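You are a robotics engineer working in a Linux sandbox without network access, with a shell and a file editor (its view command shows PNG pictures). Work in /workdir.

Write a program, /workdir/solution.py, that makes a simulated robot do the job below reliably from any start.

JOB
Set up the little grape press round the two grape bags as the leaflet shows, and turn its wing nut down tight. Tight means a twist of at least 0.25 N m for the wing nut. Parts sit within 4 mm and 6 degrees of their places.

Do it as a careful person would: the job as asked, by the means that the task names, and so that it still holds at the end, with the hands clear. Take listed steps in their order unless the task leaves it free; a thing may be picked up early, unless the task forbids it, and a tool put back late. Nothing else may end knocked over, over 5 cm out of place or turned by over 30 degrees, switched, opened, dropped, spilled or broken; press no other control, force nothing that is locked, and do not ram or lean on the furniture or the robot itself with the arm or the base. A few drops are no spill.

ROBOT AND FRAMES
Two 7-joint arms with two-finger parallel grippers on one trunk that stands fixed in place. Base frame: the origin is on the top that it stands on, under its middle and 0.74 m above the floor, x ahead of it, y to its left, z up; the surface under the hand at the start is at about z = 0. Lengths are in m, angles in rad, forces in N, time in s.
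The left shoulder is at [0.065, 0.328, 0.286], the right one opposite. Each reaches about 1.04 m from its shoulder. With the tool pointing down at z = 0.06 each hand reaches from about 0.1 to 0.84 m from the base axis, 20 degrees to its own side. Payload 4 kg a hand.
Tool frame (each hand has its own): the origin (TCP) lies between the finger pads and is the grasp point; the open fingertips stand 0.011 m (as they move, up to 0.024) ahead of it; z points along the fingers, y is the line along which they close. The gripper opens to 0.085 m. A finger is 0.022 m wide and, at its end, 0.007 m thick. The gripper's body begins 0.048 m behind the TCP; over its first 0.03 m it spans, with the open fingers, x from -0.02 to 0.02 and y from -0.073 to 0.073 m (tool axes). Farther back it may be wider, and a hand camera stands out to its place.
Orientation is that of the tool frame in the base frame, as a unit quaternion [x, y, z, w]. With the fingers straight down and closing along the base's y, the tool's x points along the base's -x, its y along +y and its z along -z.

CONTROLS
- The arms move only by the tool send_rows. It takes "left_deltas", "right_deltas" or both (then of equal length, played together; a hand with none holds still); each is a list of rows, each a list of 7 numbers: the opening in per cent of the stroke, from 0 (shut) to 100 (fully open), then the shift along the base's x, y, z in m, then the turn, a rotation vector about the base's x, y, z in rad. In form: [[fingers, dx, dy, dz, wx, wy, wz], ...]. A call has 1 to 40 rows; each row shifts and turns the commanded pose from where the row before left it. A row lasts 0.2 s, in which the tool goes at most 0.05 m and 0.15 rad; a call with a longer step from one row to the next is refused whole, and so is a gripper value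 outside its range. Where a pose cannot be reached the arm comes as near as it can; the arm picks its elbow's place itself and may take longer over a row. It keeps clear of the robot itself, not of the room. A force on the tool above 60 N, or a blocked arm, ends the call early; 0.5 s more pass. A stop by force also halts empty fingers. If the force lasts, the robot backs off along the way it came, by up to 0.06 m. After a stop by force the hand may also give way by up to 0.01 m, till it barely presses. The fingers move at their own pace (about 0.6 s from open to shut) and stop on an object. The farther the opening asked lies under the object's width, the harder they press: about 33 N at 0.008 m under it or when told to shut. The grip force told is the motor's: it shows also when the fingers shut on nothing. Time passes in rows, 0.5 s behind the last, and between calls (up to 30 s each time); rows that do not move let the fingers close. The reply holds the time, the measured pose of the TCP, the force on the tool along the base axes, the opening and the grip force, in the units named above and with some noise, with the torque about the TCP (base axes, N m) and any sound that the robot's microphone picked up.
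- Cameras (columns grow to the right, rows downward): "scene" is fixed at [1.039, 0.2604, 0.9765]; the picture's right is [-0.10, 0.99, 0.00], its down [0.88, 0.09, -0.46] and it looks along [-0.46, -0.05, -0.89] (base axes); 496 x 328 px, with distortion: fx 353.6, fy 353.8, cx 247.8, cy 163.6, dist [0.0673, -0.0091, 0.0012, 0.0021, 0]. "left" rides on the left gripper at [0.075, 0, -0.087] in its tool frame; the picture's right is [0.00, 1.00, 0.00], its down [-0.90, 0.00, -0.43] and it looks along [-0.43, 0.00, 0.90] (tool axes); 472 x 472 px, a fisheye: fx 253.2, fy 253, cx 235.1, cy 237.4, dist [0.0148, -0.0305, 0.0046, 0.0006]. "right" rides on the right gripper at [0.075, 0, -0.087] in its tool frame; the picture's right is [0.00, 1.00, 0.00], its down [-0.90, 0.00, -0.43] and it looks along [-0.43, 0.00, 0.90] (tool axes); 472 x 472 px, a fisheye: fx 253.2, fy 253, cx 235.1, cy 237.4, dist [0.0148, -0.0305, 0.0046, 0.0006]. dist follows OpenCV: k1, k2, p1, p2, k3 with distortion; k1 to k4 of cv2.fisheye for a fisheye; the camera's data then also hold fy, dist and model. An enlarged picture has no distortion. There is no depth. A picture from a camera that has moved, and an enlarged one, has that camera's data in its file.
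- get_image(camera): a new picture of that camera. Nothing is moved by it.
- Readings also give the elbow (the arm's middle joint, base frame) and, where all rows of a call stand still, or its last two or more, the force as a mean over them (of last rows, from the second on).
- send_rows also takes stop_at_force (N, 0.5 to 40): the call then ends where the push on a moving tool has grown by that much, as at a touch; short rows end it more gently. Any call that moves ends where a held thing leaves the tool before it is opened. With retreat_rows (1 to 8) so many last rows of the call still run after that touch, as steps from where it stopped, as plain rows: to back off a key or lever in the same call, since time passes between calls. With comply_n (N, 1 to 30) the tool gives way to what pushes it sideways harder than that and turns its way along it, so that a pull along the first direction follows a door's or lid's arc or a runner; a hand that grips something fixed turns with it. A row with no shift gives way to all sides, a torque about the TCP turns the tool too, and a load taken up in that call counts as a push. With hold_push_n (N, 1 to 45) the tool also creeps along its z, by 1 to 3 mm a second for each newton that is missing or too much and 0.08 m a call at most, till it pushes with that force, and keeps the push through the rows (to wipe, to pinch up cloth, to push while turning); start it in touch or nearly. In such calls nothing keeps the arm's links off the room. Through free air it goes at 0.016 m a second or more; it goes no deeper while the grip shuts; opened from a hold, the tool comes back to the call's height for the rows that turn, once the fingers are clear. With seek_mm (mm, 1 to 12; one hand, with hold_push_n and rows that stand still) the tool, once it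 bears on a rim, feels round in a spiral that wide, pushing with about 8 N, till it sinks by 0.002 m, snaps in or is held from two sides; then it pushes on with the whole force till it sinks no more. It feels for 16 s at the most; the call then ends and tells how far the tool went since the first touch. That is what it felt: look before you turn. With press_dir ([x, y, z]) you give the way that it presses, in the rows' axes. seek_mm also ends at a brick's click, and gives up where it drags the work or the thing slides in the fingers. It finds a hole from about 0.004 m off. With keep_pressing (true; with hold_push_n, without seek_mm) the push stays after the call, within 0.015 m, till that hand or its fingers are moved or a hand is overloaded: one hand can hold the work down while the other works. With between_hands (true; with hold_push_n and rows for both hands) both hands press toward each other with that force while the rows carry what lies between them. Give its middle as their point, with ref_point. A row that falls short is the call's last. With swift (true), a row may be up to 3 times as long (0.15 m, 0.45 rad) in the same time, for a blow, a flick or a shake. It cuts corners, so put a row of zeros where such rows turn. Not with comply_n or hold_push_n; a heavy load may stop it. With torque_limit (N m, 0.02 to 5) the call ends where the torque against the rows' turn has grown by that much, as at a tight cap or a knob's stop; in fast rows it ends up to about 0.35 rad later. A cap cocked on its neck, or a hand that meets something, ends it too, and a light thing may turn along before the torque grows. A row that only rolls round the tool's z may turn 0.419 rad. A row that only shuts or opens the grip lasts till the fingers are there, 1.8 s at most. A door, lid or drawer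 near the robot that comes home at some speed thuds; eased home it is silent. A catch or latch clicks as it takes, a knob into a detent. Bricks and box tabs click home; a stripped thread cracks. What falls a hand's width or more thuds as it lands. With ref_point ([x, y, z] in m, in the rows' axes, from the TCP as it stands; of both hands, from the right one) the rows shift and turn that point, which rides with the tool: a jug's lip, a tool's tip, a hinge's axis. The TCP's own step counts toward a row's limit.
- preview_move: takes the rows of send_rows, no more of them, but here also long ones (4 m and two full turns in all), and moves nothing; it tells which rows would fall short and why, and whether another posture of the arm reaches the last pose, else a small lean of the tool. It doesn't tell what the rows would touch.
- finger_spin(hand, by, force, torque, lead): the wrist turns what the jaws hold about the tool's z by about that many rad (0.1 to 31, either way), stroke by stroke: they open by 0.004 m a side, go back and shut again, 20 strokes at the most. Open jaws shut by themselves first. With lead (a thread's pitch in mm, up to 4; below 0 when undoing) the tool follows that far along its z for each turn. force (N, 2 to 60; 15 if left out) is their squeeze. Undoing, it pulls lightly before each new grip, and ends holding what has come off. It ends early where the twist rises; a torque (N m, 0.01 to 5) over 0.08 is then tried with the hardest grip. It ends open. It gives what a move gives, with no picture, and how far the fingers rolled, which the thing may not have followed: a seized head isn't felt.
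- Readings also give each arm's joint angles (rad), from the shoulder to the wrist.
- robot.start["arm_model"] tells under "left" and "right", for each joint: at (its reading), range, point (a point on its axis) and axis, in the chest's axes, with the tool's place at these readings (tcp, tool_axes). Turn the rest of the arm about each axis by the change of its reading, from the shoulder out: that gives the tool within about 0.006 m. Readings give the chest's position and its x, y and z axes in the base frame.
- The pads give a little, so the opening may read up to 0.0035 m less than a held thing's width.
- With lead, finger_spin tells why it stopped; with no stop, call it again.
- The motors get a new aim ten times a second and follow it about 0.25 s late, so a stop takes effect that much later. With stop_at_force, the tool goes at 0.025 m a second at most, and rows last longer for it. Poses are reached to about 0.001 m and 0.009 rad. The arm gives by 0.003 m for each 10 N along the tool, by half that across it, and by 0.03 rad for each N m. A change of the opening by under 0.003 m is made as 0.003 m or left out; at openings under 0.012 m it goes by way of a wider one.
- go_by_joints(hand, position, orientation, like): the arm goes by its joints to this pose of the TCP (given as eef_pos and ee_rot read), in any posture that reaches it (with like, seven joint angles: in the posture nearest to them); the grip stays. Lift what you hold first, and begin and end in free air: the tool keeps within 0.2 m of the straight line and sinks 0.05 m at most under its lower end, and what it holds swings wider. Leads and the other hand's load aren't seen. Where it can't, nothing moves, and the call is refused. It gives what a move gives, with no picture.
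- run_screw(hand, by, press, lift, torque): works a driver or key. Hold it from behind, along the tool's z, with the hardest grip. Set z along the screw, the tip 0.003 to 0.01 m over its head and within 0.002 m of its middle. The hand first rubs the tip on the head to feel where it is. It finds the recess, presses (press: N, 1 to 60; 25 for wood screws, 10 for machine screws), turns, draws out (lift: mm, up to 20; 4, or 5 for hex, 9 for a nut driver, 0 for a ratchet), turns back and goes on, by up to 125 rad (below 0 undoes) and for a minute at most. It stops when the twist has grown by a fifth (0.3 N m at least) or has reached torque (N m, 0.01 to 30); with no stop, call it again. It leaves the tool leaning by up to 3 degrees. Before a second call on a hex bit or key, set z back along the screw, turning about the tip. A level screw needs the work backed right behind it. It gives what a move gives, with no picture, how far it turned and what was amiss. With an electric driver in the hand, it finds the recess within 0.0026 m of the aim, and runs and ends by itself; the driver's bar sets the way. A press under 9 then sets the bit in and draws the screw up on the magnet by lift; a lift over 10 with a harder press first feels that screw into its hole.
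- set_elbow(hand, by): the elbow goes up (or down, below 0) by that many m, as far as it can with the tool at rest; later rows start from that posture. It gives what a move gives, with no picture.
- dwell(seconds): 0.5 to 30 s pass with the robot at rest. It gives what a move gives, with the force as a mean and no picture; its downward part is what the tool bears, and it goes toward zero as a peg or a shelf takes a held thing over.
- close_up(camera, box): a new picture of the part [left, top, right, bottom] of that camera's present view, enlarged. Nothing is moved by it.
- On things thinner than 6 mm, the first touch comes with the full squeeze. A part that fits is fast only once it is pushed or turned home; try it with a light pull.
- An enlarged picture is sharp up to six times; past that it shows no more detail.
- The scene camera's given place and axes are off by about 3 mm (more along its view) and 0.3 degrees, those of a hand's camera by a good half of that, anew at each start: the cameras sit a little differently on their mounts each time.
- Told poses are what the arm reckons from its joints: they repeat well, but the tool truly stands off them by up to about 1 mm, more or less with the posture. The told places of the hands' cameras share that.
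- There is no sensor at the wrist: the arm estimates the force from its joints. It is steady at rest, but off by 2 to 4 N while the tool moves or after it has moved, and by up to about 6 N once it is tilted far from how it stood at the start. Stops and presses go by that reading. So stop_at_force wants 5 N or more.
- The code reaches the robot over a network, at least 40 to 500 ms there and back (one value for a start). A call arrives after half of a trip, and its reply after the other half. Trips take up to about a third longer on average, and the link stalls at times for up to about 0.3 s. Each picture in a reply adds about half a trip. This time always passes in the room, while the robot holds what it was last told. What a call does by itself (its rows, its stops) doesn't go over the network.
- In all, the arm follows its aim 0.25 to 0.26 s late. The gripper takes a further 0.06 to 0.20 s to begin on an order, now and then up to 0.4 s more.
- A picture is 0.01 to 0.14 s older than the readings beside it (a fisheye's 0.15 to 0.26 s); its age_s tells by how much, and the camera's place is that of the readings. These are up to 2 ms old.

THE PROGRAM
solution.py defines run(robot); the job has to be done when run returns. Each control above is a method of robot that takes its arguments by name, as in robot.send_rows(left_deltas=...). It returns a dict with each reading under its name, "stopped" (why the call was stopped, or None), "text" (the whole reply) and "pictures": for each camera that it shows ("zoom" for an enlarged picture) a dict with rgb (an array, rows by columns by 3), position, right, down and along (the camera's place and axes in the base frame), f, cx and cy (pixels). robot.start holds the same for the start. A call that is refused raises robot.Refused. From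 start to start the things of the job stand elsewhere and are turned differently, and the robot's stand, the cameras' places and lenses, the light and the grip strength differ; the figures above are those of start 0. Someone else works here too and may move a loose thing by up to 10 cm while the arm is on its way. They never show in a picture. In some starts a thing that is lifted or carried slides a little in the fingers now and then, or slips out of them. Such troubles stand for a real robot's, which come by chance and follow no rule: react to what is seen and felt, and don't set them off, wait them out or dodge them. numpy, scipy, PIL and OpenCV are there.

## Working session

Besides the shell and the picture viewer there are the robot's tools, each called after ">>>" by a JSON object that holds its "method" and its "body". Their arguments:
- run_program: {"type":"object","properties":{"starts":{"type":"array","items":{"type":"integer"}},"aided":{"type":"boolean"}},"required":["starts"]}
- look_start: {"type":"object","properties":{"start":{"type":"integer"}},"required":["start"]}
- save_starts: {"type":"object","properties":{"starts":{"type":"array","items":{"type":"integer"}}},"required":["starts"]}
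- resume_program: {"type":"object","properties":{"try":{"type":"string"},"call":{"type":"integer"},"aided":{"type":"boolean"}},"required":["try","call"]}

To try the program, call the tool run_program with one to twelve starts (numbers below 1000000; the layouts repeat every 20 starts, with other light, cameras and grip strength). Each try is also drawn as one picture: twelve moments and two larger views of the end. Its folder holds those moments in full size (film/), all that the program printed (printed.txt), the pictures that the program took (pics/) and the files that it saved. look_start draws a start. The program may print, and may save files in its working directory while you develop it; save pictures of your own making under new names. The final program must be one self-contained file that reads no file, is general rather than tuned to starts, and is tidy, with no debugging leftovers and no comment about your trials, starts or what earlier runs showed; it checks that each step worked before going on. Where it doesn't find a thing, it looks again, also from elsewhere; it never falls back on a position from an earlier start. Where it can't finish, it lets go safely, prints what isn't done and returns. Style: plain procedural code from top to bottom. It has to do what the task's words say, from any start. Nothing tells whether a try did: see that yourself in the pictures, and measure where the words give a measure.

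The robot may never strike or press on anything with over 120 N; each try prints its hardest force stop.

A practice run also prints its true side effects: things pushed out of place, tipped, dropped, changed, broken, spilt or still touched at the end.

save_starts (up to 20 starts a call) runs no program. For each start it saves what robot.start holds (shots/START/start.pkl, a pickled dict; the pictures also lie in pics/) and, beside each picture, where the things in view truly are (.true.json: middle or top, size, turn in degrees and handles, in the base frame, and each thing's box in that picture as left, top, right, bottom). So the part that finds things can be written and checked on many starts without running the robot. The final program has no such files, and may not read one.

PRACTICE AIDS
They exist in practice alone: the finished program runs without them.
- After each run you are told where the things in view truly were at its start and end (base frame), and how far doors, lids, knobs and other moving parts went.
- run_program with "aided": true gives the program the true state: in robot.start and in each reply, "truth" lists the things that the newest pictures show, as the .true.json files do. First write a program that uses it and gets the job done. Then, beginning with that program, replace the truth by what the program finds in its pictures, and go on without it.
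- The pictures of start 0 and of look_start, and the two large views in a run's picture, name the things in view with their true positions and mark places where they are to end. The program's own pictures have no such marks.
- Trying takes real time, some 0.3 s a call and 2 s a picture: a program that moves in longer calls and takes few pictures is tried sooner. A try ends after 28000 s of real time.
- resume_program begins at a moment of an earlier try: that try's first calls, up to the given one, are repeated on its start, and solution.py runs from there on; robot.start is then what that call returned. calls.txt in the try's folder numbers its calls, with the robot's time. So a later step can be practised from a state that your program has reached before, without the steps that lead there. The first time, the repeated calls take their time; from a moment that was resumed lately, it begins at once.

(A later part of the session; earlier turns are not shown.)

>>> {"method": "run_program", "body": {"starts": [170,171,172,173,174,175,176,177,178,179]}}

```text
start 170: the program ran to its end; ended at 1365 s after 507 calls; force stops 0; side effects: none; picture: runs/045_start170/film.png
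truly, at the start (base frame, m): press pan middle [0.433, 0.067, 0.105], turned 47.0 degrees; basket half middle [0.18, -0.034, 0.05], turned 16.0 degrees; staple middle [0.522, -0.086, 0.033], turned 135.0 degrees; grape bag middle [0.425, -0.16, 0.025], turned 154.0 degrees; press board middle [0.227, -0.238, 0.015], turned -126.0 degrees; press block middle [0.314, -0.173, 0.011], turned 127.0 degrees; press block middle [0.28, -0.329, 0.011], turned 46.0 degrees; basket half middle [0.518, 0.296, 0.05], turned 103.0 degrees; staple middle [0.581, -0.027, 0.033], turned 135.0 degrees; grape bag middle [0.62, 0.166, 0.025], turned 167.0 degrees; press board middle [0.79, 0.403, 0.015], turned 103.0 degrees; press block middle [0.652, 0.039, 0.011], turned -136.0 degrees; press block middle [0.726, 0.142, 0.011], turned -133.0 degrees; thrust plate middle [-0.047, -0.236, 0.013], turned -90.0 degrees; wing nut middle [0.635, 0.456, 0.017], turned -55.0 degrees
truly, at the end (base frame, m): press pan middle [0.433, 0.067, 0.105], turned 47.0 degrees; basket half middle [0.453, 0.049, 0.09], turned -133.0 degrees; staple middle [0.366, 0.013, 0.128], turned 48.0 degrees; press board middle [0.4, 0.097, 0.105], turned 46.0 degrees; press block middle [0.404, 0.095, 0.153], turned 48.0 degrees; press block middle [0.445, 0.056, 0.153], turned -131.0 degrees; basket half middle [0.395, 0.102, 0.09], turned 46.0 degrees; staple middle [0.483, 0.137, 0.128], turned 46.0 degrees; press board middle [0.448, 0.053, 0.105], turned -132.0 degrees; press block middle [0.443, 0.097, 0.131], turned -42.0 degrees; press block middle [0.404, 0.055, 0.131], turned 137.0 degrees; thrust plate middle [0.423, 0.075, 0.177], turned 97.0 degrees; wing nut middle [0.424, 0.076, 0.207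], turned -147.0 degrees; leaflet middle [0.396, 0.518, 0.133], turned 42.0 degrees
Trouble: the pan does not take the staple, and is looked over
The press is set up and its wing nut is tight.

start 171: the program ran to its end; ended at 1114 s after 437 calls; force stops 0; side effects: none; picture: runs/045_start171/film.png
truly, at the start (base frame, m): press pan middle [0.426, 0.143, 0.105], turned 44.0 degrees; basket half middle [0.158, 0.138, 0.05], turned -60.0 degrees; staple middle [0.522, -0.016, 0.033], turned 135.0 degrees; grape bag middle [0.321, -0.011, 0.025], turned -94.0 degrees; press board middle [0.23, -0.212, 0.015], turned -122.0 degrees; press block middle [0.413, -0.098, 0.011], turned 81.0 degrees; press block middle [0.172, -0.079, 0.011], turned -37.0 degrees; basket half middle [0.505, 0.399, 0.05], turned 39.0 degrees; staple middle [0.581, 0.044, 0.033], turned 135.0 degrees; grape bag middle [0.613, 0.379, 0.025], turned -131.0 degrees; press board middle [0.719, 0.351, 0.015], turned 31.0 degrees; press block middle [0.521, 0.25, 0.011], turned 131.0 degrees; press block middle [0.695, 0.179, 0.011], turned 20.0 degrees; thrust plate middle [0.001, -0.172, 0.013], turned 35.0 degrees; wing nut middle [0.632, 0.508, 0.017], turned -157.0 degrees; leaflet middle [0.391, 0.58, 0.133], turned 53.0 degrees
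truly, at the end (base frame, m): press pan middle [0.426, 0.143, 0.105], turned 44.0 degrees; basket half middle [0.391, 0.18, 0.09], turned 44.0 degrees; staple middle [0.479, 0.211, 0.128], turned 44.0 degrees; grape bag middle [0.439, 0.13, 0.065], turned 44.0 degrees; press board middle [0.396, 0.174, 0.105], turned 44.0 degrees; press block middle [0.44, 0.172, 0.131], turned -46.0 degrees; press block middle [0.398, 0.131, 0.131], turned -46.0 degrees; basket half middle [0.445, 0.123, 0.09], turned -136.0 degrees; staple middle [0.358, 0.093, 0.128], turned 44.0 degrees; press board middle [0.44, 0.128, 0.105], turned -136.0 degrees; press block middle [0.438, 0.131, 0.153], turned -135.0 degrees; press block middle [0.397, 0.172, 0.153], turned 45.0 degrees; thrust plate middle [0.419, 0.152, 0.177], turned 99.0 degrees; wing nut middle [0.418, 0.152, 0.207], turned -146.0 degrees; leaflet middle [0.391, 0.58, 0.133], turned 53.0 degrees
The press is set up and its wing nut is tight.

start 172: the program ran to its end; ended at 1095 s after 436 calls; force stops 0; side effects: none; picture: runs/045_start172/film.png
truly, at the start (base frame, m): press pan middle [0.343, 0.315, 0.105], turned 90.0 degrees; basket half middle [0.304, 0.06, 0.05], turned 84.0 degrees; staple middle [0.58, 0.258, 0.033], turned -180.0 degrees; grape bag middle [0.424, 0.089, 0.025], turned 89.0 degrees; press board middle [0.495, -0.065, 0.015], turned -75.0 degrees; press block middle [0.539, 0.117, 0.011], turned 117.0 degrees; press block middle [0.396, -0.219, 0.011], turned -4.0 degrees; basket half middle [0.32, 0.508, 0.05], turned -161.0 degrees; staple middle [0.58, 0.342, 0.033], turned -180.0 degrees; grape bag middle [0.528, 0.563, 0.025], turned -23.0 degrees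; press board middle [0.409, 0.708, 0.015], turned 97.0 degrees; press block middle [0.566, 0.457, 0.011], turned 120.0 degrees; press block middle [0.511, 0.718, 0.011], turned -164.0 degrees; thrust plate middle [0.216, -0.203, 0.013], turned 161.0 degrees; wing nut middle [0.279, 0.758, 0.017], turned 141.0 degrees; leaflet middle [0.066, 0.604, 0.133], turned 92.0 degrees
truly, at the end (base frame, m): press pan middle [0.343, 0.315, 0.105], turned 90.0 degrees; basket half middle [0.291, 0.314, 0.09], turned 90.0 degrees; staple middle [0.331, 0.231, 0.128], turned -87.0 degrees; press board middle [0.298, 0.316, 0.105], turned 91.0 degrees; press block middle [0.331, 0.286, 0.131], turned -179.0 degrees; press block middle [0.301, 0.314, 0.153], turned 92.0 degrees; basket half middle [0.369, 0.316, 0.09], turned -89.0 degrees; staple middle [0.329, 0.4, 0.128], turned -88.0 degrees; press board middle [0.363, 0.315, 0.105], turned -90.0 degrees; press block middle [0.331, 0.343, 0.131], turned 180.0 degrees; press block middle [0.36, 0.316, 0.153], turned -88.0 degrees; thrust plate middle [0.331, 0.315, 0.177], turned -109.0 degrees; wing nut middle [0.33, 0.315, 0.207], turned 41.0 degrees; leaflet middle [0.066, 0.605, 0.133], turned 92.0 degrees; back board middle [0.3, -0.895, 0.07], turned 90.0 degrees
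The press is set up and its wing nut is tight.

start 173: the program ran to its end; ended at 988 s after 425 calls; force stops 0; side effects: none; picture: runs/045_start173/film.png
truly, at the start (base frame, m): press pan middle [0.402, 0.3, 0.105], turned 90.0 degrees; basket half middle [0.258, 0.079, 0.05], turned -52.0 degrees; staple middle [0.58, 0.258, 0.033], turned -180.0 degrees; grape bag middle [0.415, 0.129, 0.025], turned 1.0 degrees; press board middle [0.446, -0.042, 0.015], turned -119.0 degrees; press block middle [0.523, 0.158, 0.011], turned -178.0 degrees; press block middle [0.567, -0.046, 0.011], turned 161.0 degrees; basket half middle [0.264, 0.609, 0.05], turned -84.0 degrees; staple middle [0.58, 0.342, 0.033], turned -180.0 degrees; grape bag middle [0.185, 0.284, 0.025], turned 109.0 degrees; press board middle [0.409, 0.537, 0.015], turned 87.0 degrees; press block middle [0.595, 0.44, 0.011], turned -92.0 degrees; press block middle [0.512, 0.567, 0.011], turned 87.0 degrees; thrust plate middle [0.33, -0.202, 0.013], turned -106.0 degrees; wing nut middle [0.364, 0.745, 0.017], turned 85.0 degrees; leaflet middle [0.078, 0.617, 0.133], turned 91.0 degrees
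truly, at the end (base frame, m): press pan middle [0.402, 0.3, 0.105], turned 90.0 degrees; basket half middle [0.429, 0.299, 0.09], turned -91.0 degrees; staple middle [0.389, 0.214, 0.128], turned -90.0 degrees; press board middle [0.421, 0.3, 0.105], turned -90.0 degrees; press block middle [0.388, 0.271, 0.131], turned -180.0 degrees; press block middle [0.362, 0.3, 0.153], turned 90.0 degrees; basket half middle [0.351, 0.3, 0.09], turned 89.0 degrees; staple middle [0.391, 0.383, 0.128], turned -91.0 degrees; press board middle [0.358, 0.3, 0.105], turned 89.0 degrees; press block middle [0.419, 0.301, 0.153], turned -89.0 degrees; press block middle [0.39, 0.329, 0.131], turned -1.0 degrees; thrust plate middle [0.39, 0.299, 0.177], turned -16.0 degrees; wing nut middle [0.39, 0.3, 0.207], turned 65.0 degrees; leaflet middle [0.078, 0.617, 0.133], turned 91.0 degrees; back board middle [0.3, -0.895, 0.07], turned 90.0 degrees
The press is set up and its wing nut is tight.

start 174: the program ran to its end; ended at 1166 s after 447 calls; force stops 0; side effects: none; picture: runs/045_start174/film.png
truly, at the start (base frame, m): press pan middle [0.381, 0.177, 0.105], turned 36.0 degrees; basket half middle [0.19, 0.088, 0.05], turned -49.0 degrees; staple middle [0.522, -0.016, 0.033], turned 135.0 degrees; grape bag middle [0.365, -0.05, 0.025], turned 127.0 degrees; press board middle [0.196, -0.293, 0.015], turned 166.0 degrees; press block middle [0.165, -0.127, 0.011], turned 174.0 degrees; press block middle [0.344, -0.202, 0.011], turned -157.0 degrees; basket half middle [0.541, 0.377, 0.05], turned 46.0 degrees; staple middle [0.581, 0.044, 0.033], turned 135.0 degrees; grape bag middle [0.613, 0.257, 0.025], turned 86.0 degrees; press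 board middle [0.73, 0.358, 0.015], turned -147.0 degrees; press block middle [0.72, 0.156, 0.011], turned -132.0 degrees; press block middle [0.789, 0.267, 0.011], turned -86.0 degrees; thrust plate middle [0.052, -0.168, 0.013], turned 114.0 degrees; wing nut middle [0.69, 0.499, 0.017], turned 46.0 degrees; leaflet middle [0.403, 0.581, 0.133], turned 43.0 degrees
truly, at the end (base frame, m): press pan middle [0.381, 0.177, 0.105], turned 36.0 degrees; basket half middle [0.35, 0.219, 0.09], turned 36.0 degrees; staple middle [0.304, 0.137, 0.128], turned -143.0 degrees; press board middle [0.356, 0.212, 0.105], turned 37.0 degrees; press block middle [0.358, 0.211, 0.153], turned 36.0 degrees; press block middle [0.398, 0.204, 0.131], turned -54.0 degrees; basket half middle [0.397, 0.156, 0.09], turned -144.0 degrees; staple middle [0.442, 0.237, 0.128], turned -143.0 degrees; press board middle [0.393, 0.161, 0.105], turned -145.0 degrees; press block middle [0.352, 0.171, 0.131], turned -53.0 degrees; press block middle [0.391, 0.163, 0.153], turned 36.0 degrees; thrust plate middle [0.375, 0.187, 0.177], turned -4.0 degrees; wing nut middle [0.374, 0.187, 0.207], turned -15.0 degrees; leaflet middle [0.403, 0.581, 0.133], turned 43.0 degrees
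Trouble: stopped in row 17 (left hand): the held thing left the tool; the commanded pose is now the measured one
The press is set up and its wing nut is tight.

start 175: the program ran to its end; ended at 1021 s after 434 calls; force stops 0; side effects: none; picture: runs/045_start175/film.png
truly, at the start (base frame, m): press pan middle [0.344, 0.295, 0.105], turned 87.0 degrees; basket half middle [0.3, 0.035, 0.05], turned -87.0 degrees; staple middle [0.58, 0.258, 0.033], turned -180.0 degrees; grape bag middle [0.422, 0.079, 0.025], turned 162.0 degrees; press board middle [0.391, -0.186, 0.015], turned 56.0 degrees; press block middle [0.58, 0.133, 0.011], turned 24.0 degrees; press block middle [0.58, -0.003, 0.011], turned 141.0 degrees; basket half middle [0.318, 0.575, 0.05], turned -65.0 degrees; staple middle [0.58, 0.342, 0.033], turned -180.0 degrees; grape bag middle [0.532, 0.51, 0.025], turned -80.0 degrees; press board middle [0.44, 0.683, 0.015], turned 89.0 degrees; press block middle [0.51, 0.356, 0.011], turned 99.0 degrees; press block middle [0.555, 0.651, 0.011], turned -128.0 degrees; thrust plate middle [0.248, -0.198, 0.013], turned -55.0 degrees; wing nut middle [0.533, 0.797, 0.017], turned -134.0 degrees
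truly, at the end (base frame, m): press pan middle [0.344, 0.295, 0.105], turned 87.0 degrees; basket half middle [0.371, 0.293, 0.09], turned -94.0 degrees; staple middle [0.326, 0.21, 0.128], turned -93.0 degrees; press board middle [0.298, 0.299, 0.105], turned 87.0 degrees; press block middle [0.302, 0.296, 0.153], turned 87.0 degrees; press block middle [0.328, 0.266, 0.131], turned 177.0 degrees; basket half middle [0.292, 0.298, 0.09], turned 87.0 degrees; staple middle [0.337, 0.38, 0.128], turned 87.0 degrees; press board middle [0.363, 0.293, 0.105], turned -93.0 degrees; press block middle [0.36, 0.293, 0.153], turned -93.0 degrees; press block middle [0.332, 0.324, 0.131], turned 176.0 degrees; thrust plate middle [0.33, 0.295, 0.177], turned 31.0 degrees; wing nut middle [0.331, 0.296, 0.207], turned -146.0 degrees; leaflet middle [0.087, 0.641, 0.133], turned 90.0 degrees; back board middle [0.3, -0.895, 0.07], turned 90.0 degrees
The press is set up and its wing nut is tight.

start 176: the program ran to its end; ended at 1068 s after 439 calls; force stops 0; side effects: none; picture: runs/045_start176/film.png
truly, at the start (base frame, m): press pan middle [0.409, -0.095, 0.105], turned 87.0 degrees; basket half middle [0.269, -0.339, 0.05], turned -75.0 degrees; staple middle [0.58, -0.142, 0.033], turned -180.0 degrees; grape bag middle [0.405, -0.292, 0.025], turned 30.0 degrees; press board middle [0.465, -0.427, 0.015], turned 101.0 degrees; press block middle [0.584, -0.39, 0.011], turned 159.0 degrees; press block middle [0.407, -0.601, 0.011], turned -151.0 degrees; basket half middle [0.355, 0.138, 0.05], turned 74.0 degrees; staple middle [0.58, -0.058, 0.033], turned -180.0 degrees; grape bag middle [0.567, 0.323, 0.025], turned 59.0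 degrees; press board middle [0.471, 0.235, 0.015], turned 89.0 degrees; press block middle [0.544, 0.112, 0.011], turned -171.0 degrees; press block middle [0.322, 0.29, 0.011], turned 139.0 degrees; thrust plate middle [0.313, -0.506, 0.013], turned -174.0 degrees; wing nut middle [0.449, 0.4, 0.017], turned 19.0 degrees; leaflet middle [0.157, 0.051, 0.133], turned 91.0 degrees
truly, at the end (base frame, m): press pan middle [0.409, -0.095, 0.105], turned 87.0 degrees; basket half middle [0.358, -0.092, 0.09], turned 87.0 degrees; staple middle [0.401, -0.01, 0.128], turned -93.0 degrees; press board middle [0.428, -0.096, 0.105], turned -93.0 degrees; press block middle [0.426, -0.095, 0.153], turned 89.0 degrees; press block middle [0.368, -0.094, 0.153], turned -92.0 degrees; basket half middle [0.436, -0.096, 0.09], turned -93.0 degrees; staple middle [0.393, -0.178, 0.128], turned 87.0 degrees; press board middle [0.364, -0.093, 0.105], turned 88.0 degrees; press block middle [0.397, -0.064, 0.131], turned 178.0 degrees; press block middle [0.393, -0.123, 0.131], turned 177.0 degrees; thrust plate middle [0.397, -0.094, 0.177], turned -87.0 degrees; wing nut middle [0.396, -0.095, 0.207], turned 166.0 degrees
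The press is set up and its wing nut is tight.

start 177: the program ran to its end; ended at 1090 s after 484 calls; force stops 0; side effects: none; picture: runs/045_start177/film.png
truly, at the start (base frame, m): press pan middle [0.394, 0.305, 0.105], turned 88.0 degrees; basket half middle [0.228, 0.054, 0.05], turned -5.0 degrees; staple middle [0.58, 0.258, 0.033], turned 180.0 degrees; grape bag middle [0.412, 0.052, 0.025], turned -24.0 degrees; press board middle [0.462, -0.135, 0.015], turned 80.0 degrees; press block middle [0.571, 0.053, 0.011], turned 10.0 degrees; press block middle [0.579, -0.013, 0.011], turned -150.0 degrees; basket half middle [0.26, 0.569, 0.05], turned 84.0 degrees; staple middle [0.58, 0.342, 0.033], turned 180.0 degrees; grape bag middle [0.603, 0.619, 0.025], turned -81.0 degrees; press board middle [0.443, 0.686, 0.015], turned 161.0 degrees; press block middle [0.49, 0.542, 0.011], turned -146.0 degrees; press block middle [0.375, 0.59, 0.011], turned -160.0 degrees; thrust plate middle [0.236, -0.082, 0.013], turned 98.0 degrees; wing nut middle [0.271, 0.75, 0.017], turned 113.0 degrees; leaflet middle [0.071, 0.618, 0.133], turned 88.0 degrees
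truly, at the end (base frame, m): press pan middle [0.394, 0.305, 0.105], turned 88.0 degrees; basket half middle [0.42, 0.304, 0.09], turned -92.0 degrees; staple middle [0.378, 0.221, 0.128], turned -92.0 degrees; press board middle [0.349, 0.306, 0.105], turned 88.0 degrees; press block middle [0.352, 0.306, 0.153], turned 89.0 degrees; press block middle [0.379, 0.277, 0.131], turned -3.0 degrees; basket half middle [0.342, 0.307, 0.09], turned 88.0 degrees; staple middle [0.384, 0.39, 0.128], turned -92.0 degrees; press board middle [0.413, 0.304, 0.105], turned -92.0 degrees; press block middle [0.411, 0.305, 0.153], turned -91.0 degrees; press block middle [0.382, 0.335, 0.131], turned 177.0 degrees; thrust plate middle [0.382, 0.306, 0.177], turned -175.0 degrees; wing nut middle [0.381, 0.305, 0.207], turned -110.0 degrees; leaflet middle [0.071, 0.618, 0.133], turned 88.0 degrees; back board middle [0.3, -0.895, 0.07], turned 90.0 degrees
Trouble: stopped in row 7 (left hand): the held thing left the tool; the commanded pose is now the measured one
Trouble: stopped in row 6 (left hand): the held thing left the tool; the commanded pose is now the measured one
Trouble: stopped in row 40 (left hand): the held thing left the tool; the commanded pose is now the measured one
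The press is set up and its wing nut is tight.

start 178: the program ran to its end; ended at 1176 s after 611 calls; force stops 0; side effects: none; picture: runs/045_start178/film.png
truly, at the start (base frame, m): press pan middle [0.391, 0.104, 0.105], turned 45.0 degrees; basket half middle [0.148, 0.182, 0.05], turned 6.0 degrees; staple middle [0.486, -0.051, 0.033], turned 135.0 degrees; grape bag middle [0.228, 0.003, 0.025], turned -88.0 degrees; press board middle [0.254, -0.194, 0.015], turned -125.0 degrees; press block middle [0.388, -0.153, 0.011], turned 119.0 degrees; press block middle [0.207, -0.343, 0.011], turned -169.0 degrees; basket half middle [0.473, 0.371, 0.05], turned 52.0 degrees; staple middle [0.546, 0.008, 0.033], turned 135.0 degrees; grape bag middle [0.538, 0.231, 0.025], turned -91.0 degrees; press board middle [0.778, 0.353, 0.015], turned 48.0 degrees; press block middle [0.671, 0.238, 0.011], turned 29.0 degrees; press block middle [0.742, 0.165, 0.011], turned -156.0 degrees; thrust plate middle [0.017, -0.146, 0.013], turned -46.0 degrees; wing nut middle [0.66, 0.492, 0.017], turned 0.0 degrees; leaflet middle [0.379, 0.567, 0.133], turned 32.0 degrees
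truly, at the end (base frame, m): press pan middle [0.391, 0.104, 0.105], turned 45.0 degrees; basket half middle [0.41, 0.086, 0.09], turned -134.0 degrees; staple middle [0.323, 0.053, 0.128], turned 45.0 degrees; press board middle [0.361, 0.137, 0.105], turned 45.0 degrees; press block middle [0.361, 0.093, 0.131], turned 134.0 degrees; press block middle [0.403, 0.093, 0.153], turned -134.0 degrees; basket half middle [0.354, 0.14, 0.09], turned 46.0 degrees; staple middle [0.442, 0.174, 0.128], turned 44.0 degrees; press board middle [0.405, 0.09, 0.105], turned -135.0 degrees; press block middle [0.402, 0.134, 0.131], turned -45.0 degrees; press block middle [0.362, 0.134, 0.153], turned 47.0 degrees; thrust plate middle [0.381, 0.114, 0.177], turned 59.0 degrees; wing nut middle [0.382, 0.113, 0.207], turned 25.0 degrees; leaflet middle [0.379, 0.567, 0.133], turned 32.0 degrees
The press is set up and its wing nut is tight.

start 179: the program ran to its end; ended at 1185 s after 431 calls; force stops 0; side effects: none; picture: runs/045_start179/film.png
truly, at the start (base frame, m): press pan middle [0.442, 0.151, 0.105], turned 45.0 degrees; basket half middle [0.138, 0.092, 0.05], turned -111.0 degrees; staple middle [0.522, -0.016, 0.033], turned 135.0 degrees; grape bag middle [0.374, -0.087, 0.025], turned -141.0 degrees; press board middle [0.208, -0.216, 0.015], turned 157.0 degrees; press block middle [0.358, -0.201, 0.011], turned -118.0 degrees; press block middle [0.328, 0.007, 0.011], turned 89.0 degrees; basket half middle [0.539, 0.37, 0.05], turned 48.0 degrees; staple middle [0.581, 0.044, 0.033], turned 135.0 degrees; grape bag middle [0.323, 0.298, 0.025], turned -177.0 degrees; press board middle [0.839, 0.391, 0.015], turned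 -15.0 degrees; press block middle [0.61, 0.293, 0.011], turned -22.0 degrees; press block middle [0.713, 0.348, 0.011], turned 99.0 degrees; thrust plate middle [0.073, -0.086, 0.013], turned 34.0 degrees; wing nut middle [0.718, 0.592, 0.017], turned 151.0 degrees; leaflet middle [0.379, 0.589, 0.133], turned 43.0 degrees
truly, at the end (base frame, m): press pan middle [0.442, 0.151, 0.105], turned 45.0 degrees; basket half middle [0.462, 0.132, 0.09], turned -134.0 degrees; staple middle [0.374, 0.099, 0.128], turned 46.0 degrees; press board middle [0.454, 0.136, 0.105], turned -136.0 degrees; press block middle [0.413, 0.139, 0.131], turned -45.0 degrees; press block middle [0.453, 0.18, 0.131], turned 136.0 degrees; basket half middle [0.406, 0.187, 0.09], turned 46.0 degrees; staple middle [0.494, 0.22, 0.128], turned 45.0 degrees; press board middle [0.411, 0.183, 0.105], turned 46.0 degrees; press block middle [0.452, 0.14, 0.153], turned 47.0 degrees; press block middle [0.413, 0.18, 0.153], turned 46.0 degrees; thrust plate middle [0.433, 0.16, 0.177], turned -139.0 degrees; wing nut middle [0.433, 0.159, 0.207], turned 31.0 degrees; leaflet middle [0.379, 0.589, 0.133], turned 43.0 degrees
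The press is set up and its wing nut is tight.
```

```bash
cd /workdir && cmp solution.py bak/final_3.py && echo same && ls runs/045_start170 runs/045_start170/film | head -30; cat stats.sh; for s in 170 174 177 178; do echo $s; cat runs/045_start$s/printed.txt | cut -c1-140; awk '{print $4}' runs/045_start$s/calls.txt | sort | uniq -c | tr '\n' ' '; echo; done
```

```text
same
runs/045_start170:
calls.txt
film
film.png
pics
printed.txt
solution.py

runs/045_start170/film:
00_0s.png
01_46s.png
02_70s.png
03_136s.png
04_201s.png
05_290s.png
06_360s.png
07_545s.png
08_804s.png
09_1048s.png
10_1168s.png
11_1365s.png
#!/bin/bash
python t_err.py runs/$1_start* | python -c "
import sys,re,numpy as np,collections
D=collections.defaultdict(list)
for l in sys.stdin:
    for k,a,b,c,d in re.findall(r'(\w+)\(([-\d.]+),([-\d.]+),([-\d.]+)\|([-\d]+)',l): D[k].append((np.hypot(float(a),float(b)),abs(float(c)),abs(float(d))))
for k,v in D.items(): v=np.array(v);print(k,len(v),'xy max %.1f mean %.1f z %.0f yaw %.0f'%(v[:,0].max(),v[:,0].mean(),v[:,1].max(),v[:,2].max()))
"
for r in runs/$1_start*; do echo ${r#*start} plans $(grep -c " plan " $r/notes.txt) stop $(grep " plan " $r/notes.txt | grep -c True) lower $(grep -c " lower " $r/notes.txt) missed $(grep -c missed $r/notes.txt) crash $(grep -c CRASH $r/notes.txt) $(grep SEARCH $r/notes.txt | cut -d' ' -f3,4); done
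170
Trouble: the pan does not take the staple, and is looked over
The press is set up and its wing nut is tight.
     57 close_up       2 dwell      71 get_image      10 go_by_joints     359 send_rows       8 set_elbow 
174
Trouble: stopped in row 17 (left hand): the held thing left the tool; the commanded pose is now the measured one
The press is set up and its wing nut is tight.
     50 close_up       2 dwell      66 get_image       7 go_by_joints     320 send_rows       2 set_elbow 
177
Trouble: stopped in row 7 (left hand): the held thing left the tool; the commanded pose is now the measured one
Trouble: stopped in row 6 (left hand): the held thing left the tool; the commanded pose is now the measured one
Trouble: stopped in row 40 (left hand): the held thing left the tool; the commanded pose is now the measured one
The press is set up and its wing nut is tight.
     58 close_up       4 dwell      70 get_image       3 go_by_joints     347 send_rows       2 set_elbow 
178
The press is set up and its wing nut is tight.
     47 close_up       1 dwell      65 get_image       8 go_by_joints     486 send_rows       4 set_elbow 
```

View /workdir/runs/045_start178/film.png

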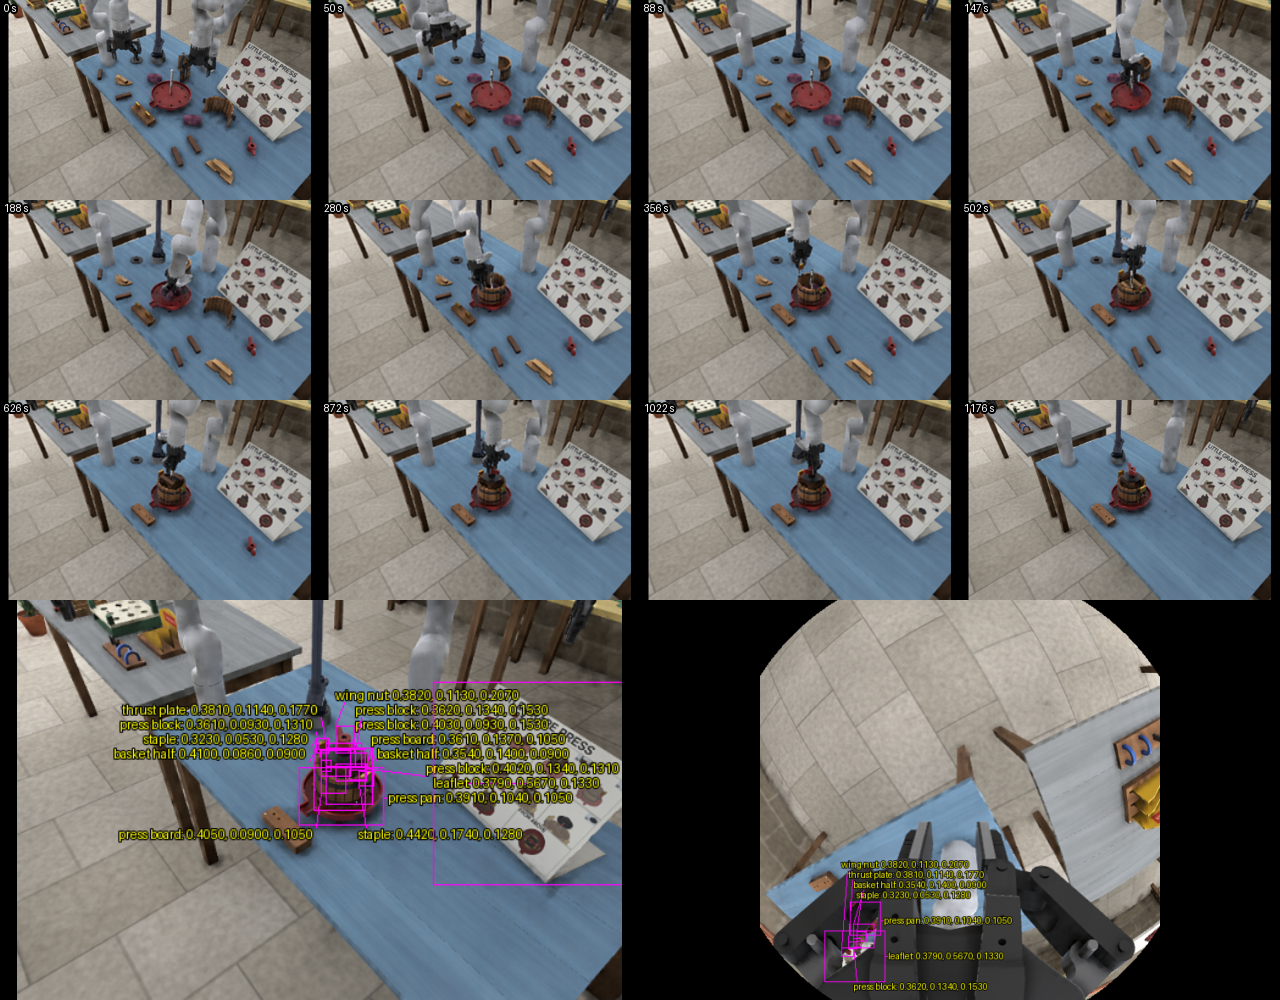

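```bash
cd /workdir && python - <<'E'
import itertools
for s in (178,171):
    L=[l.split() for l in open(f'runs/045_start{s}/calls.txt')]
    runs=[(k,list(g)) for k,g in itertools.groupby(L,key=lambda l:l[3])]
    print(s,[(g[0][0],g[0][1],len(g)) for k,g in runs if k=='send_rows' and len(g)>11],L[-1])
E
cat > t_end.py <<'E'
import re,sys,numpy as np
# pasted end truth -> offsets from places, in the pan's frame
PL={'grape bag':[(0,.03,.065,0),(0,-.03,.065,0)],'basket half':[(0,.039,.09,0),(0,-.039,.09,0)],'staple':[(.085,0,.128,0),(-.085,0,.128,0)],
    'press board':[(0,.032,.105,0),(0,-.032,.105,0)],'press block':[(.029,0,.131,90),(-.029,0,.131,90),(0,.029,.153,0),(0,-.029,.153,0)],
    'thrust plate':[(0,0,.177,None)],'wing nut':[(0,0,.207,None)]}
for line in open(sys.argv[1]):
    s,rest=line.split(':',1);T=[]
    for it in rest.split(';'):
        n,x,y,z,a=it.split(',');T.append((n.strip(),np.array([float(x),float(y),float(z)]),float(a)))
    _,c,yaw=T[0];r=np.radians(yaw);R=np.array([[np.cos(r),-np.sin(r)],[np.sin(r),np.cos(r)]]);o=c[:2]+R@[0,.0125];w=[]
    for n,p,a in T[1:]:
        n=[k for k in PL if n in k][0];q=np.r_[(p[:2]-o)@R,p[2]];pl=min(PL[n],key=lambda P:np.linalg.norm(q-P[:3]))
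        w.append((1000*np.linalg.norm(q-pl[:3]),0 if pl[3] is None else abs((a-yaw-pl[3]+90)%180-90),n))
    print(s,len(w),'parts; worst %.1f mm (%s), %.0f deg (%s)'%(max(w)[0],max(w)[2],*max(w,key=lambda x:x[1])[1:]))
E
cat > /tmp/e45.txt <<'E'
170:pan,.433,.067,.105,47;half,.453,.049,.09,-133;staple,.366,.013,.128,48;board,.4,.097,.105,46;block,.404,.095,.153,48;block,.445,.056,.153,-131;half,.395,.102,.09,46;staple,.483,.137,.128,46;board,.448,.053,.105,-132;block,.443,.097,.131,-42;block,.404,.055,.131,137;plate,.423,.075,.177,97;nut,.424,.076,.207,-147
171:pan,.426,.143,.105,44;half,.391,.18,.09,44;staple,.479,.211,.128,44;bag,.439,.13,.065,44;board,.396,.174,.105,44;block,.44,.172,.131,-46;block,.398,.131,.131,-46;half,.445,.123,.09,-136;staple,.358,.093,.128,44;board,.44,.128,.105,-136;block,.438,.131,.153,-135;block,.397,.172,.153,45;plate,.419,.152,.177,99;nut,.418,.152,.207,-146
172:pan,.343,.315,.105,90;half,.291,.314,.09,90;staple,.331,.231,.128,-87;board,.298,.316,.105,91;block,.331,.286,.131,-179;block,.301,.314,.153,92;half,.369,.316,.09,-89;staple,.329,.4,.128,-88;board,.363,.315,.105,-90;block,.331,.343,.131,180;block,.36,.316,.153,-88;plate,.331,.315,.177,-109;nut,.33,.315,.207,41
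173:pan,.402,.3,.105,90;half,.429,.299,.09,-91;staple,.389,.214,.128,-90;board,.421,.3,.105,-90;block,.388,.271,.131,-180;block,.362,.3,.153,90;half,.351,.3,.09,89;staple,.391,.383,.128,-91;board,.358,.3,.105,89;block,.419,.301,.153,-89;block,.39,.329,.131,-1;plate,.39,.299,.177,-16;nut,.39,.3,.207,65
174:pan,.381,.177,.105,36;half,.35,.219,.09,36;staple,.304,.137,.128,-143;board,.356,.212,.105,37;block,.358,.211,.153,36;block,.398,.204,.131,-54;half,.397,.156,.09,-144;staple,.442,.237,.128,-143;board,.393,.161,.105,-145;block,.352,.171,.131,-53;block,.391,.163,.153,36;plate,.375,.187,.177,-4;nut,.374,.187,.207,-15
175:pan,.344,.295,.105,87;half,.371,.293,.09,-94;staple,.326,.21,.128,-93;board,.298,.299,.105,87;block,.302,.296,.153,87;block,.328,.266,.131,177;half,.292,.298,.09,87;staple,.337,.38,.128,87;board,.363,.293,.105,-93;block,.36,.293,.153,-93;block,.332,.324,.131,176;plate,.33,.295,.177,31;nut,.331,.296,.207,-146
176:pan,.409,-.095,.105,87;half,.358,-.092,.09,87;staple,.401,-.01,.128,-93;board,.428,-.096,.105,-93;block,.426,-.095,.153,89;block,.368,-.094,.153,-92;half,.436,-.096,.09,-93;staple,.393,-.178,.128,87;board,.364,-.093,.105,88;block,.397,-.064,.131,178;block,.393,-.123,.131,177;plate,.397,-.094,.177,-87;nut,.396,-.095,.207,166
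177:pan,.394,.305,.105,88;half,.42,.304,.09,-92;staple,.378,.221,.128,-92;board,.349,.306,.105,88;block,.352,.306,.153,89;block,.379,.277,.131,-3;half,.342,.307,.09,88;staple,.384,.39,.128,-92;board,.413,.304,.105,-92;block,.411,.305,.153,-91;block,.382,.335,.131,177;plate,.382,.306,.177,-175;nut,.381,.305,.207,-110
178:pan,.391,.104,.105,45;half,.41,.086,.09,-134;staple,.323,.053,.128,45;board,.361,.137,.105,45;block,.361,.093,.131,134;block,.403,.093,.153,-134;half,.354,.14,.09,46;staple,.442,.174,.128,44;board,.405,.09,.105,-135;block,.402,.134,.131,-45;block,.362,.134,.153,47;plate,.381,.114,.177,59;nut,.382,.113,.207,25
179:pan,.442,.151,.105,45;half,.462,.132,.09,-134;staple,.374,.099,.128,46;board,.454,.136,.105,-136;block,.413,.139,.131,-45;block,.453,.18,.131,136;half,.406,.187,.09,46;staple,.494,.22,.128,45;board,.411,.183,.105,46;block,.452,.14,.153,47;block,.413,.18,.153,46;plate,.433,.16,.177,-139;nut,.433,.159,.207,31
E
python t_end.py /tmp/e45.txt
```

```text
178 [('397', '917.9', 46), ('444', '978.1', 69), ('514', '1058.8', 70), ('585', '1140.6', 25)] ['611', '1175.9', 's', 'send_rows']
171 [('422', '1086.2', 14)] ['437', '1113.8', 's', 'send_rows']
170 12 parts; worst 1.4 mm (press block), 2 deg (press block)
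171 13 parts; worst 1.8 mm (staple), 1 deg (press block)
172 12 parts; worst 1.5 mm (staple), 3 deg (staple)
173 12 parts; worst 2.5 mm (staple), 1 deg (basket half)
174 12 parts; worst 2.0 mm (press block), 1 deg (staple)
175 12 parts; worst 2.3 mm (press board), 1 deg (basket half)
176 12 parts; worst 2.0 mm (press block), 2 deg (press block)
177 12 parts; worst 1.6 mm (press block), 1 deg (press block)
178 12 parts; worst 2.1 mm (press board), 2 deg (press block)
179 12 parts; worst 2.2 mm (press board), 2 deg (press block)
```

```bash
cd /workdir && for r in runs/044_start*; do echo "${r#*start}: $(grep -c 'turn True' $r/notes.txt) small steps; $(grep ' turn ' $r/notes.txt | tail -4 | awk '{printf "%s(z%s t%s r%s) ", $4,$5,$6,$7}')"; done
```

```text
109: 10 small steps; -0.052(z188.8 t0.47 r0.2) -0.042(z188.8 t0.74 r0.2) -0.046(z188.8 t0.67 r0.2) -0.044(z188.8 t0.86 r0.2) 
125: 3 small steps; -0.588(z189.3 t-0.03 r0.05) -0.032(z189.3 t0.33 r0.05) -0.043(z189.3 t0.66 r0.05) -0.051(z189.3 t0.73 r0.05) 
126: 3 small steps; -2.475(z188.9 t0.03 r0.06) -0.037(z188.9 t0.64 r0.06) -0.049(z188.9 t0.63 r0.06) -0.044(z188.8 t0.55 r0.06) 
153: 13 small steps; -0.037(z187.3 t0.53 r0.16) -0.044(z187.3 t0.72 r0.16) -0.049(z187.3 t0.73 r0.16) -0.049(z187.3 t0.9 r0.16) 
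156: 3 small steps; -1.505(z188.1 t-0.19 r0.11) -0.022(z188.1 t0.6 r0.11) -0.047(z188.1 t0.6 r0.11) -0.05(z188.1 t0.72 r0.11) 
157: 3 small steps; -0.345(z188.8 t0.17 r0.2) -0.036(z188.8 t0.59 r0.2) -0.043(z188.8 t0.9 r0.2) -0.052(z188.8 t0.92 r0.2) 
160: 4 small steps; -0.031(z188.5 t0.37 r0.0) -0.044(z188.5 t0.31 r0.0) -0.045(z188.5 t0.55 r0.0) -0.049(z188.5 t0.68 r0.0) 
163: 5 small steps; -0.048(z188.5 t0.01 r-0.05) -0.048(z188.5 t0.39 r-0.05) -0.046(z188.5 t0.45 r-0.05) -0.051(z188.4 t0.62 r-0.05) 
165: 14 small steps; -0.049(z190.1 t0.48 r0.12) -0.047(z190.1 t0.41 r0.12) -0.047(z190.1 t0.86 r0.12) -0.05(z189.8 t0.72 r0.12) 
168: 30 small steps; -0.052(z190.0 t0.08 r0.13) -0.035(z190.0 t0.5 r0.13) -0.045(z190.0 t0.58 r0.13) -0.042(z190.0 t0.95 r0.13) 
```

```bash
cd /workdir && for s in 178 176; do tail -8 runs/045_start$s/calls.txt | tr '\n' '|'; echo; done
cat > solution.py <<'E'
import numpy as np
def run(robot):
    s = robot.start
    hand = min(("left", "right"), key=lambda h: s[h + "_eef_pos"][2])
    def twist():
        return [round(robot.dwell(seconds=1.5)[hand + "_wrist_torque"][2], 2) for _ in range(4)]
    print(hand, "width", s[hand + "_gripper_width"], "grip", s[hand + "_grasp_force"], "at last step", s[hand + "_wrist_torque"][2])
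    print("held", twist())
    robot.send_rows(**{hand + "_deltas": [[60, 0, 0, 0, 0, 0, 0]] * 4})
    print("let go", twist())
E
```

```text
604 1161.9 s send_rows|605 1162.9 s send_rows|606 1163.8 s send_rows|607 1165.2 s send_rows|608 1167.0 s send_rows|609 1169.4 s send_rows|610 1170.7 s dwell|611 1175.9 s send_rows|
432 1051.6 s send_rows|433 1052.7 s send_rows|434 1053.7 s send_rows|435 1055.2 s send_rows|436 1057.0 s send_rows|437 1059.5 s send_rows|438 1061.0 s dwell|439 1068.3 s send_rows|
```

>>> {"method": "resume_program", "body": {"try": "045_start178", "call": 606}}

```text
start 178: the program ran to its end; ended at 1182 s after 9 calls; force stops 0; side effects: none; picture: runs/046_start178/film.png
truly, at the start (base frame, m): press pan middle [0.391, 0.104, 0.105], turned 45.0 degrees; basket half middle [0.148, 0.182, 0.05], turned 6.0 degrees; staple middle [0.486, -0.051, 0.033], turned 135.0 degrees; grape bag middle [0.228, 0.003, 0.025], turned -88.0 degrees; press board middle [0.254, -0.194, 0.015], turned -125.0 degrees; press block middle [0.388, -0.153, 0.011], turned 119.0 degrees; press block middle [0.207, -0.343, 0.011], turned -169.0 degrees; basket half middle [0.473, 0.371, 0.05], turned 52.0 degrees; staple middle [0.546, 0.008, 0.033], turned 135.0 degrees; grape bag middle [0.538, 0.231, 0.025], turned -91.0 degrees; press board middle [0.778, 0.353, 0.015], turned 48.0 degrees; press block middle [0.671, 0.238, 0.011], turned 29.0 degrees; press block middle [0.742, 0.165, 0.011], turned -156.0 degrees; thrust plate middle [0.017, -0.146, 0.013], turned -46.0 degrees; wing nut middle [0.66, 0.492, 0.017], turned 0.0 degrees; leaflet middle [0.379, 0.567, 0.133], turned 32.0 degrees
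truly, at the end (base frame, m): press pan middle [0.391, 0.104, 0.105], turned 45.0 degrees; basket half middle [0.41, 0.086, 0.09], turned -134.0 degrees; staple middle [0.323, 0.053, 0.128], turned 45.0 degrees; grape bag middle [0.403, 0.091, 0.065], turned 44.0 degrees; press board middle [0.361, 0.137, 0.105], turned 45.0 degrees; press block middle [0.361, 0.093, 0.131], turned 134.0 degrees; press block middle [0.403, 0.093, 0.153], turned -133.0 degrees; basket half middle [0.354, 0.14, 0.09], turned 46.0 degrees; staple middle [0.442, 0.174, 0.128], turned 44.0 degrees; grape bag middle [0.361, 0.134, 0.065], turned -134.0 degrees; press board middle [0.405, 0.09, 0.105], turned -135.0 degrees; press block middle [0.402, 0.134, 0.131], turned -45.0 degrees; press block middle [0.362, 0.134, 0.153], turned 47.0 degrees; thrust plate middle [0.381, 0.114, 0.177], turned 59.0 degrees; wing nut middle [0.382, 0.113, 0.207], turned 24.0 degrees
left width 0.0332 grip 30.7 at last step 0.59
held [0.43, 0.41, 0.18, 0.26]
let go [0.02, 0.0, 0.02, 0.01]
```

```bash
cd /workdir && cp solution.py bak/probe_twist.py && cp bak/final_3.py solution.py && cmp solution.py runs/045_start170/solution.py && echo restored
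```

```text
restored
```

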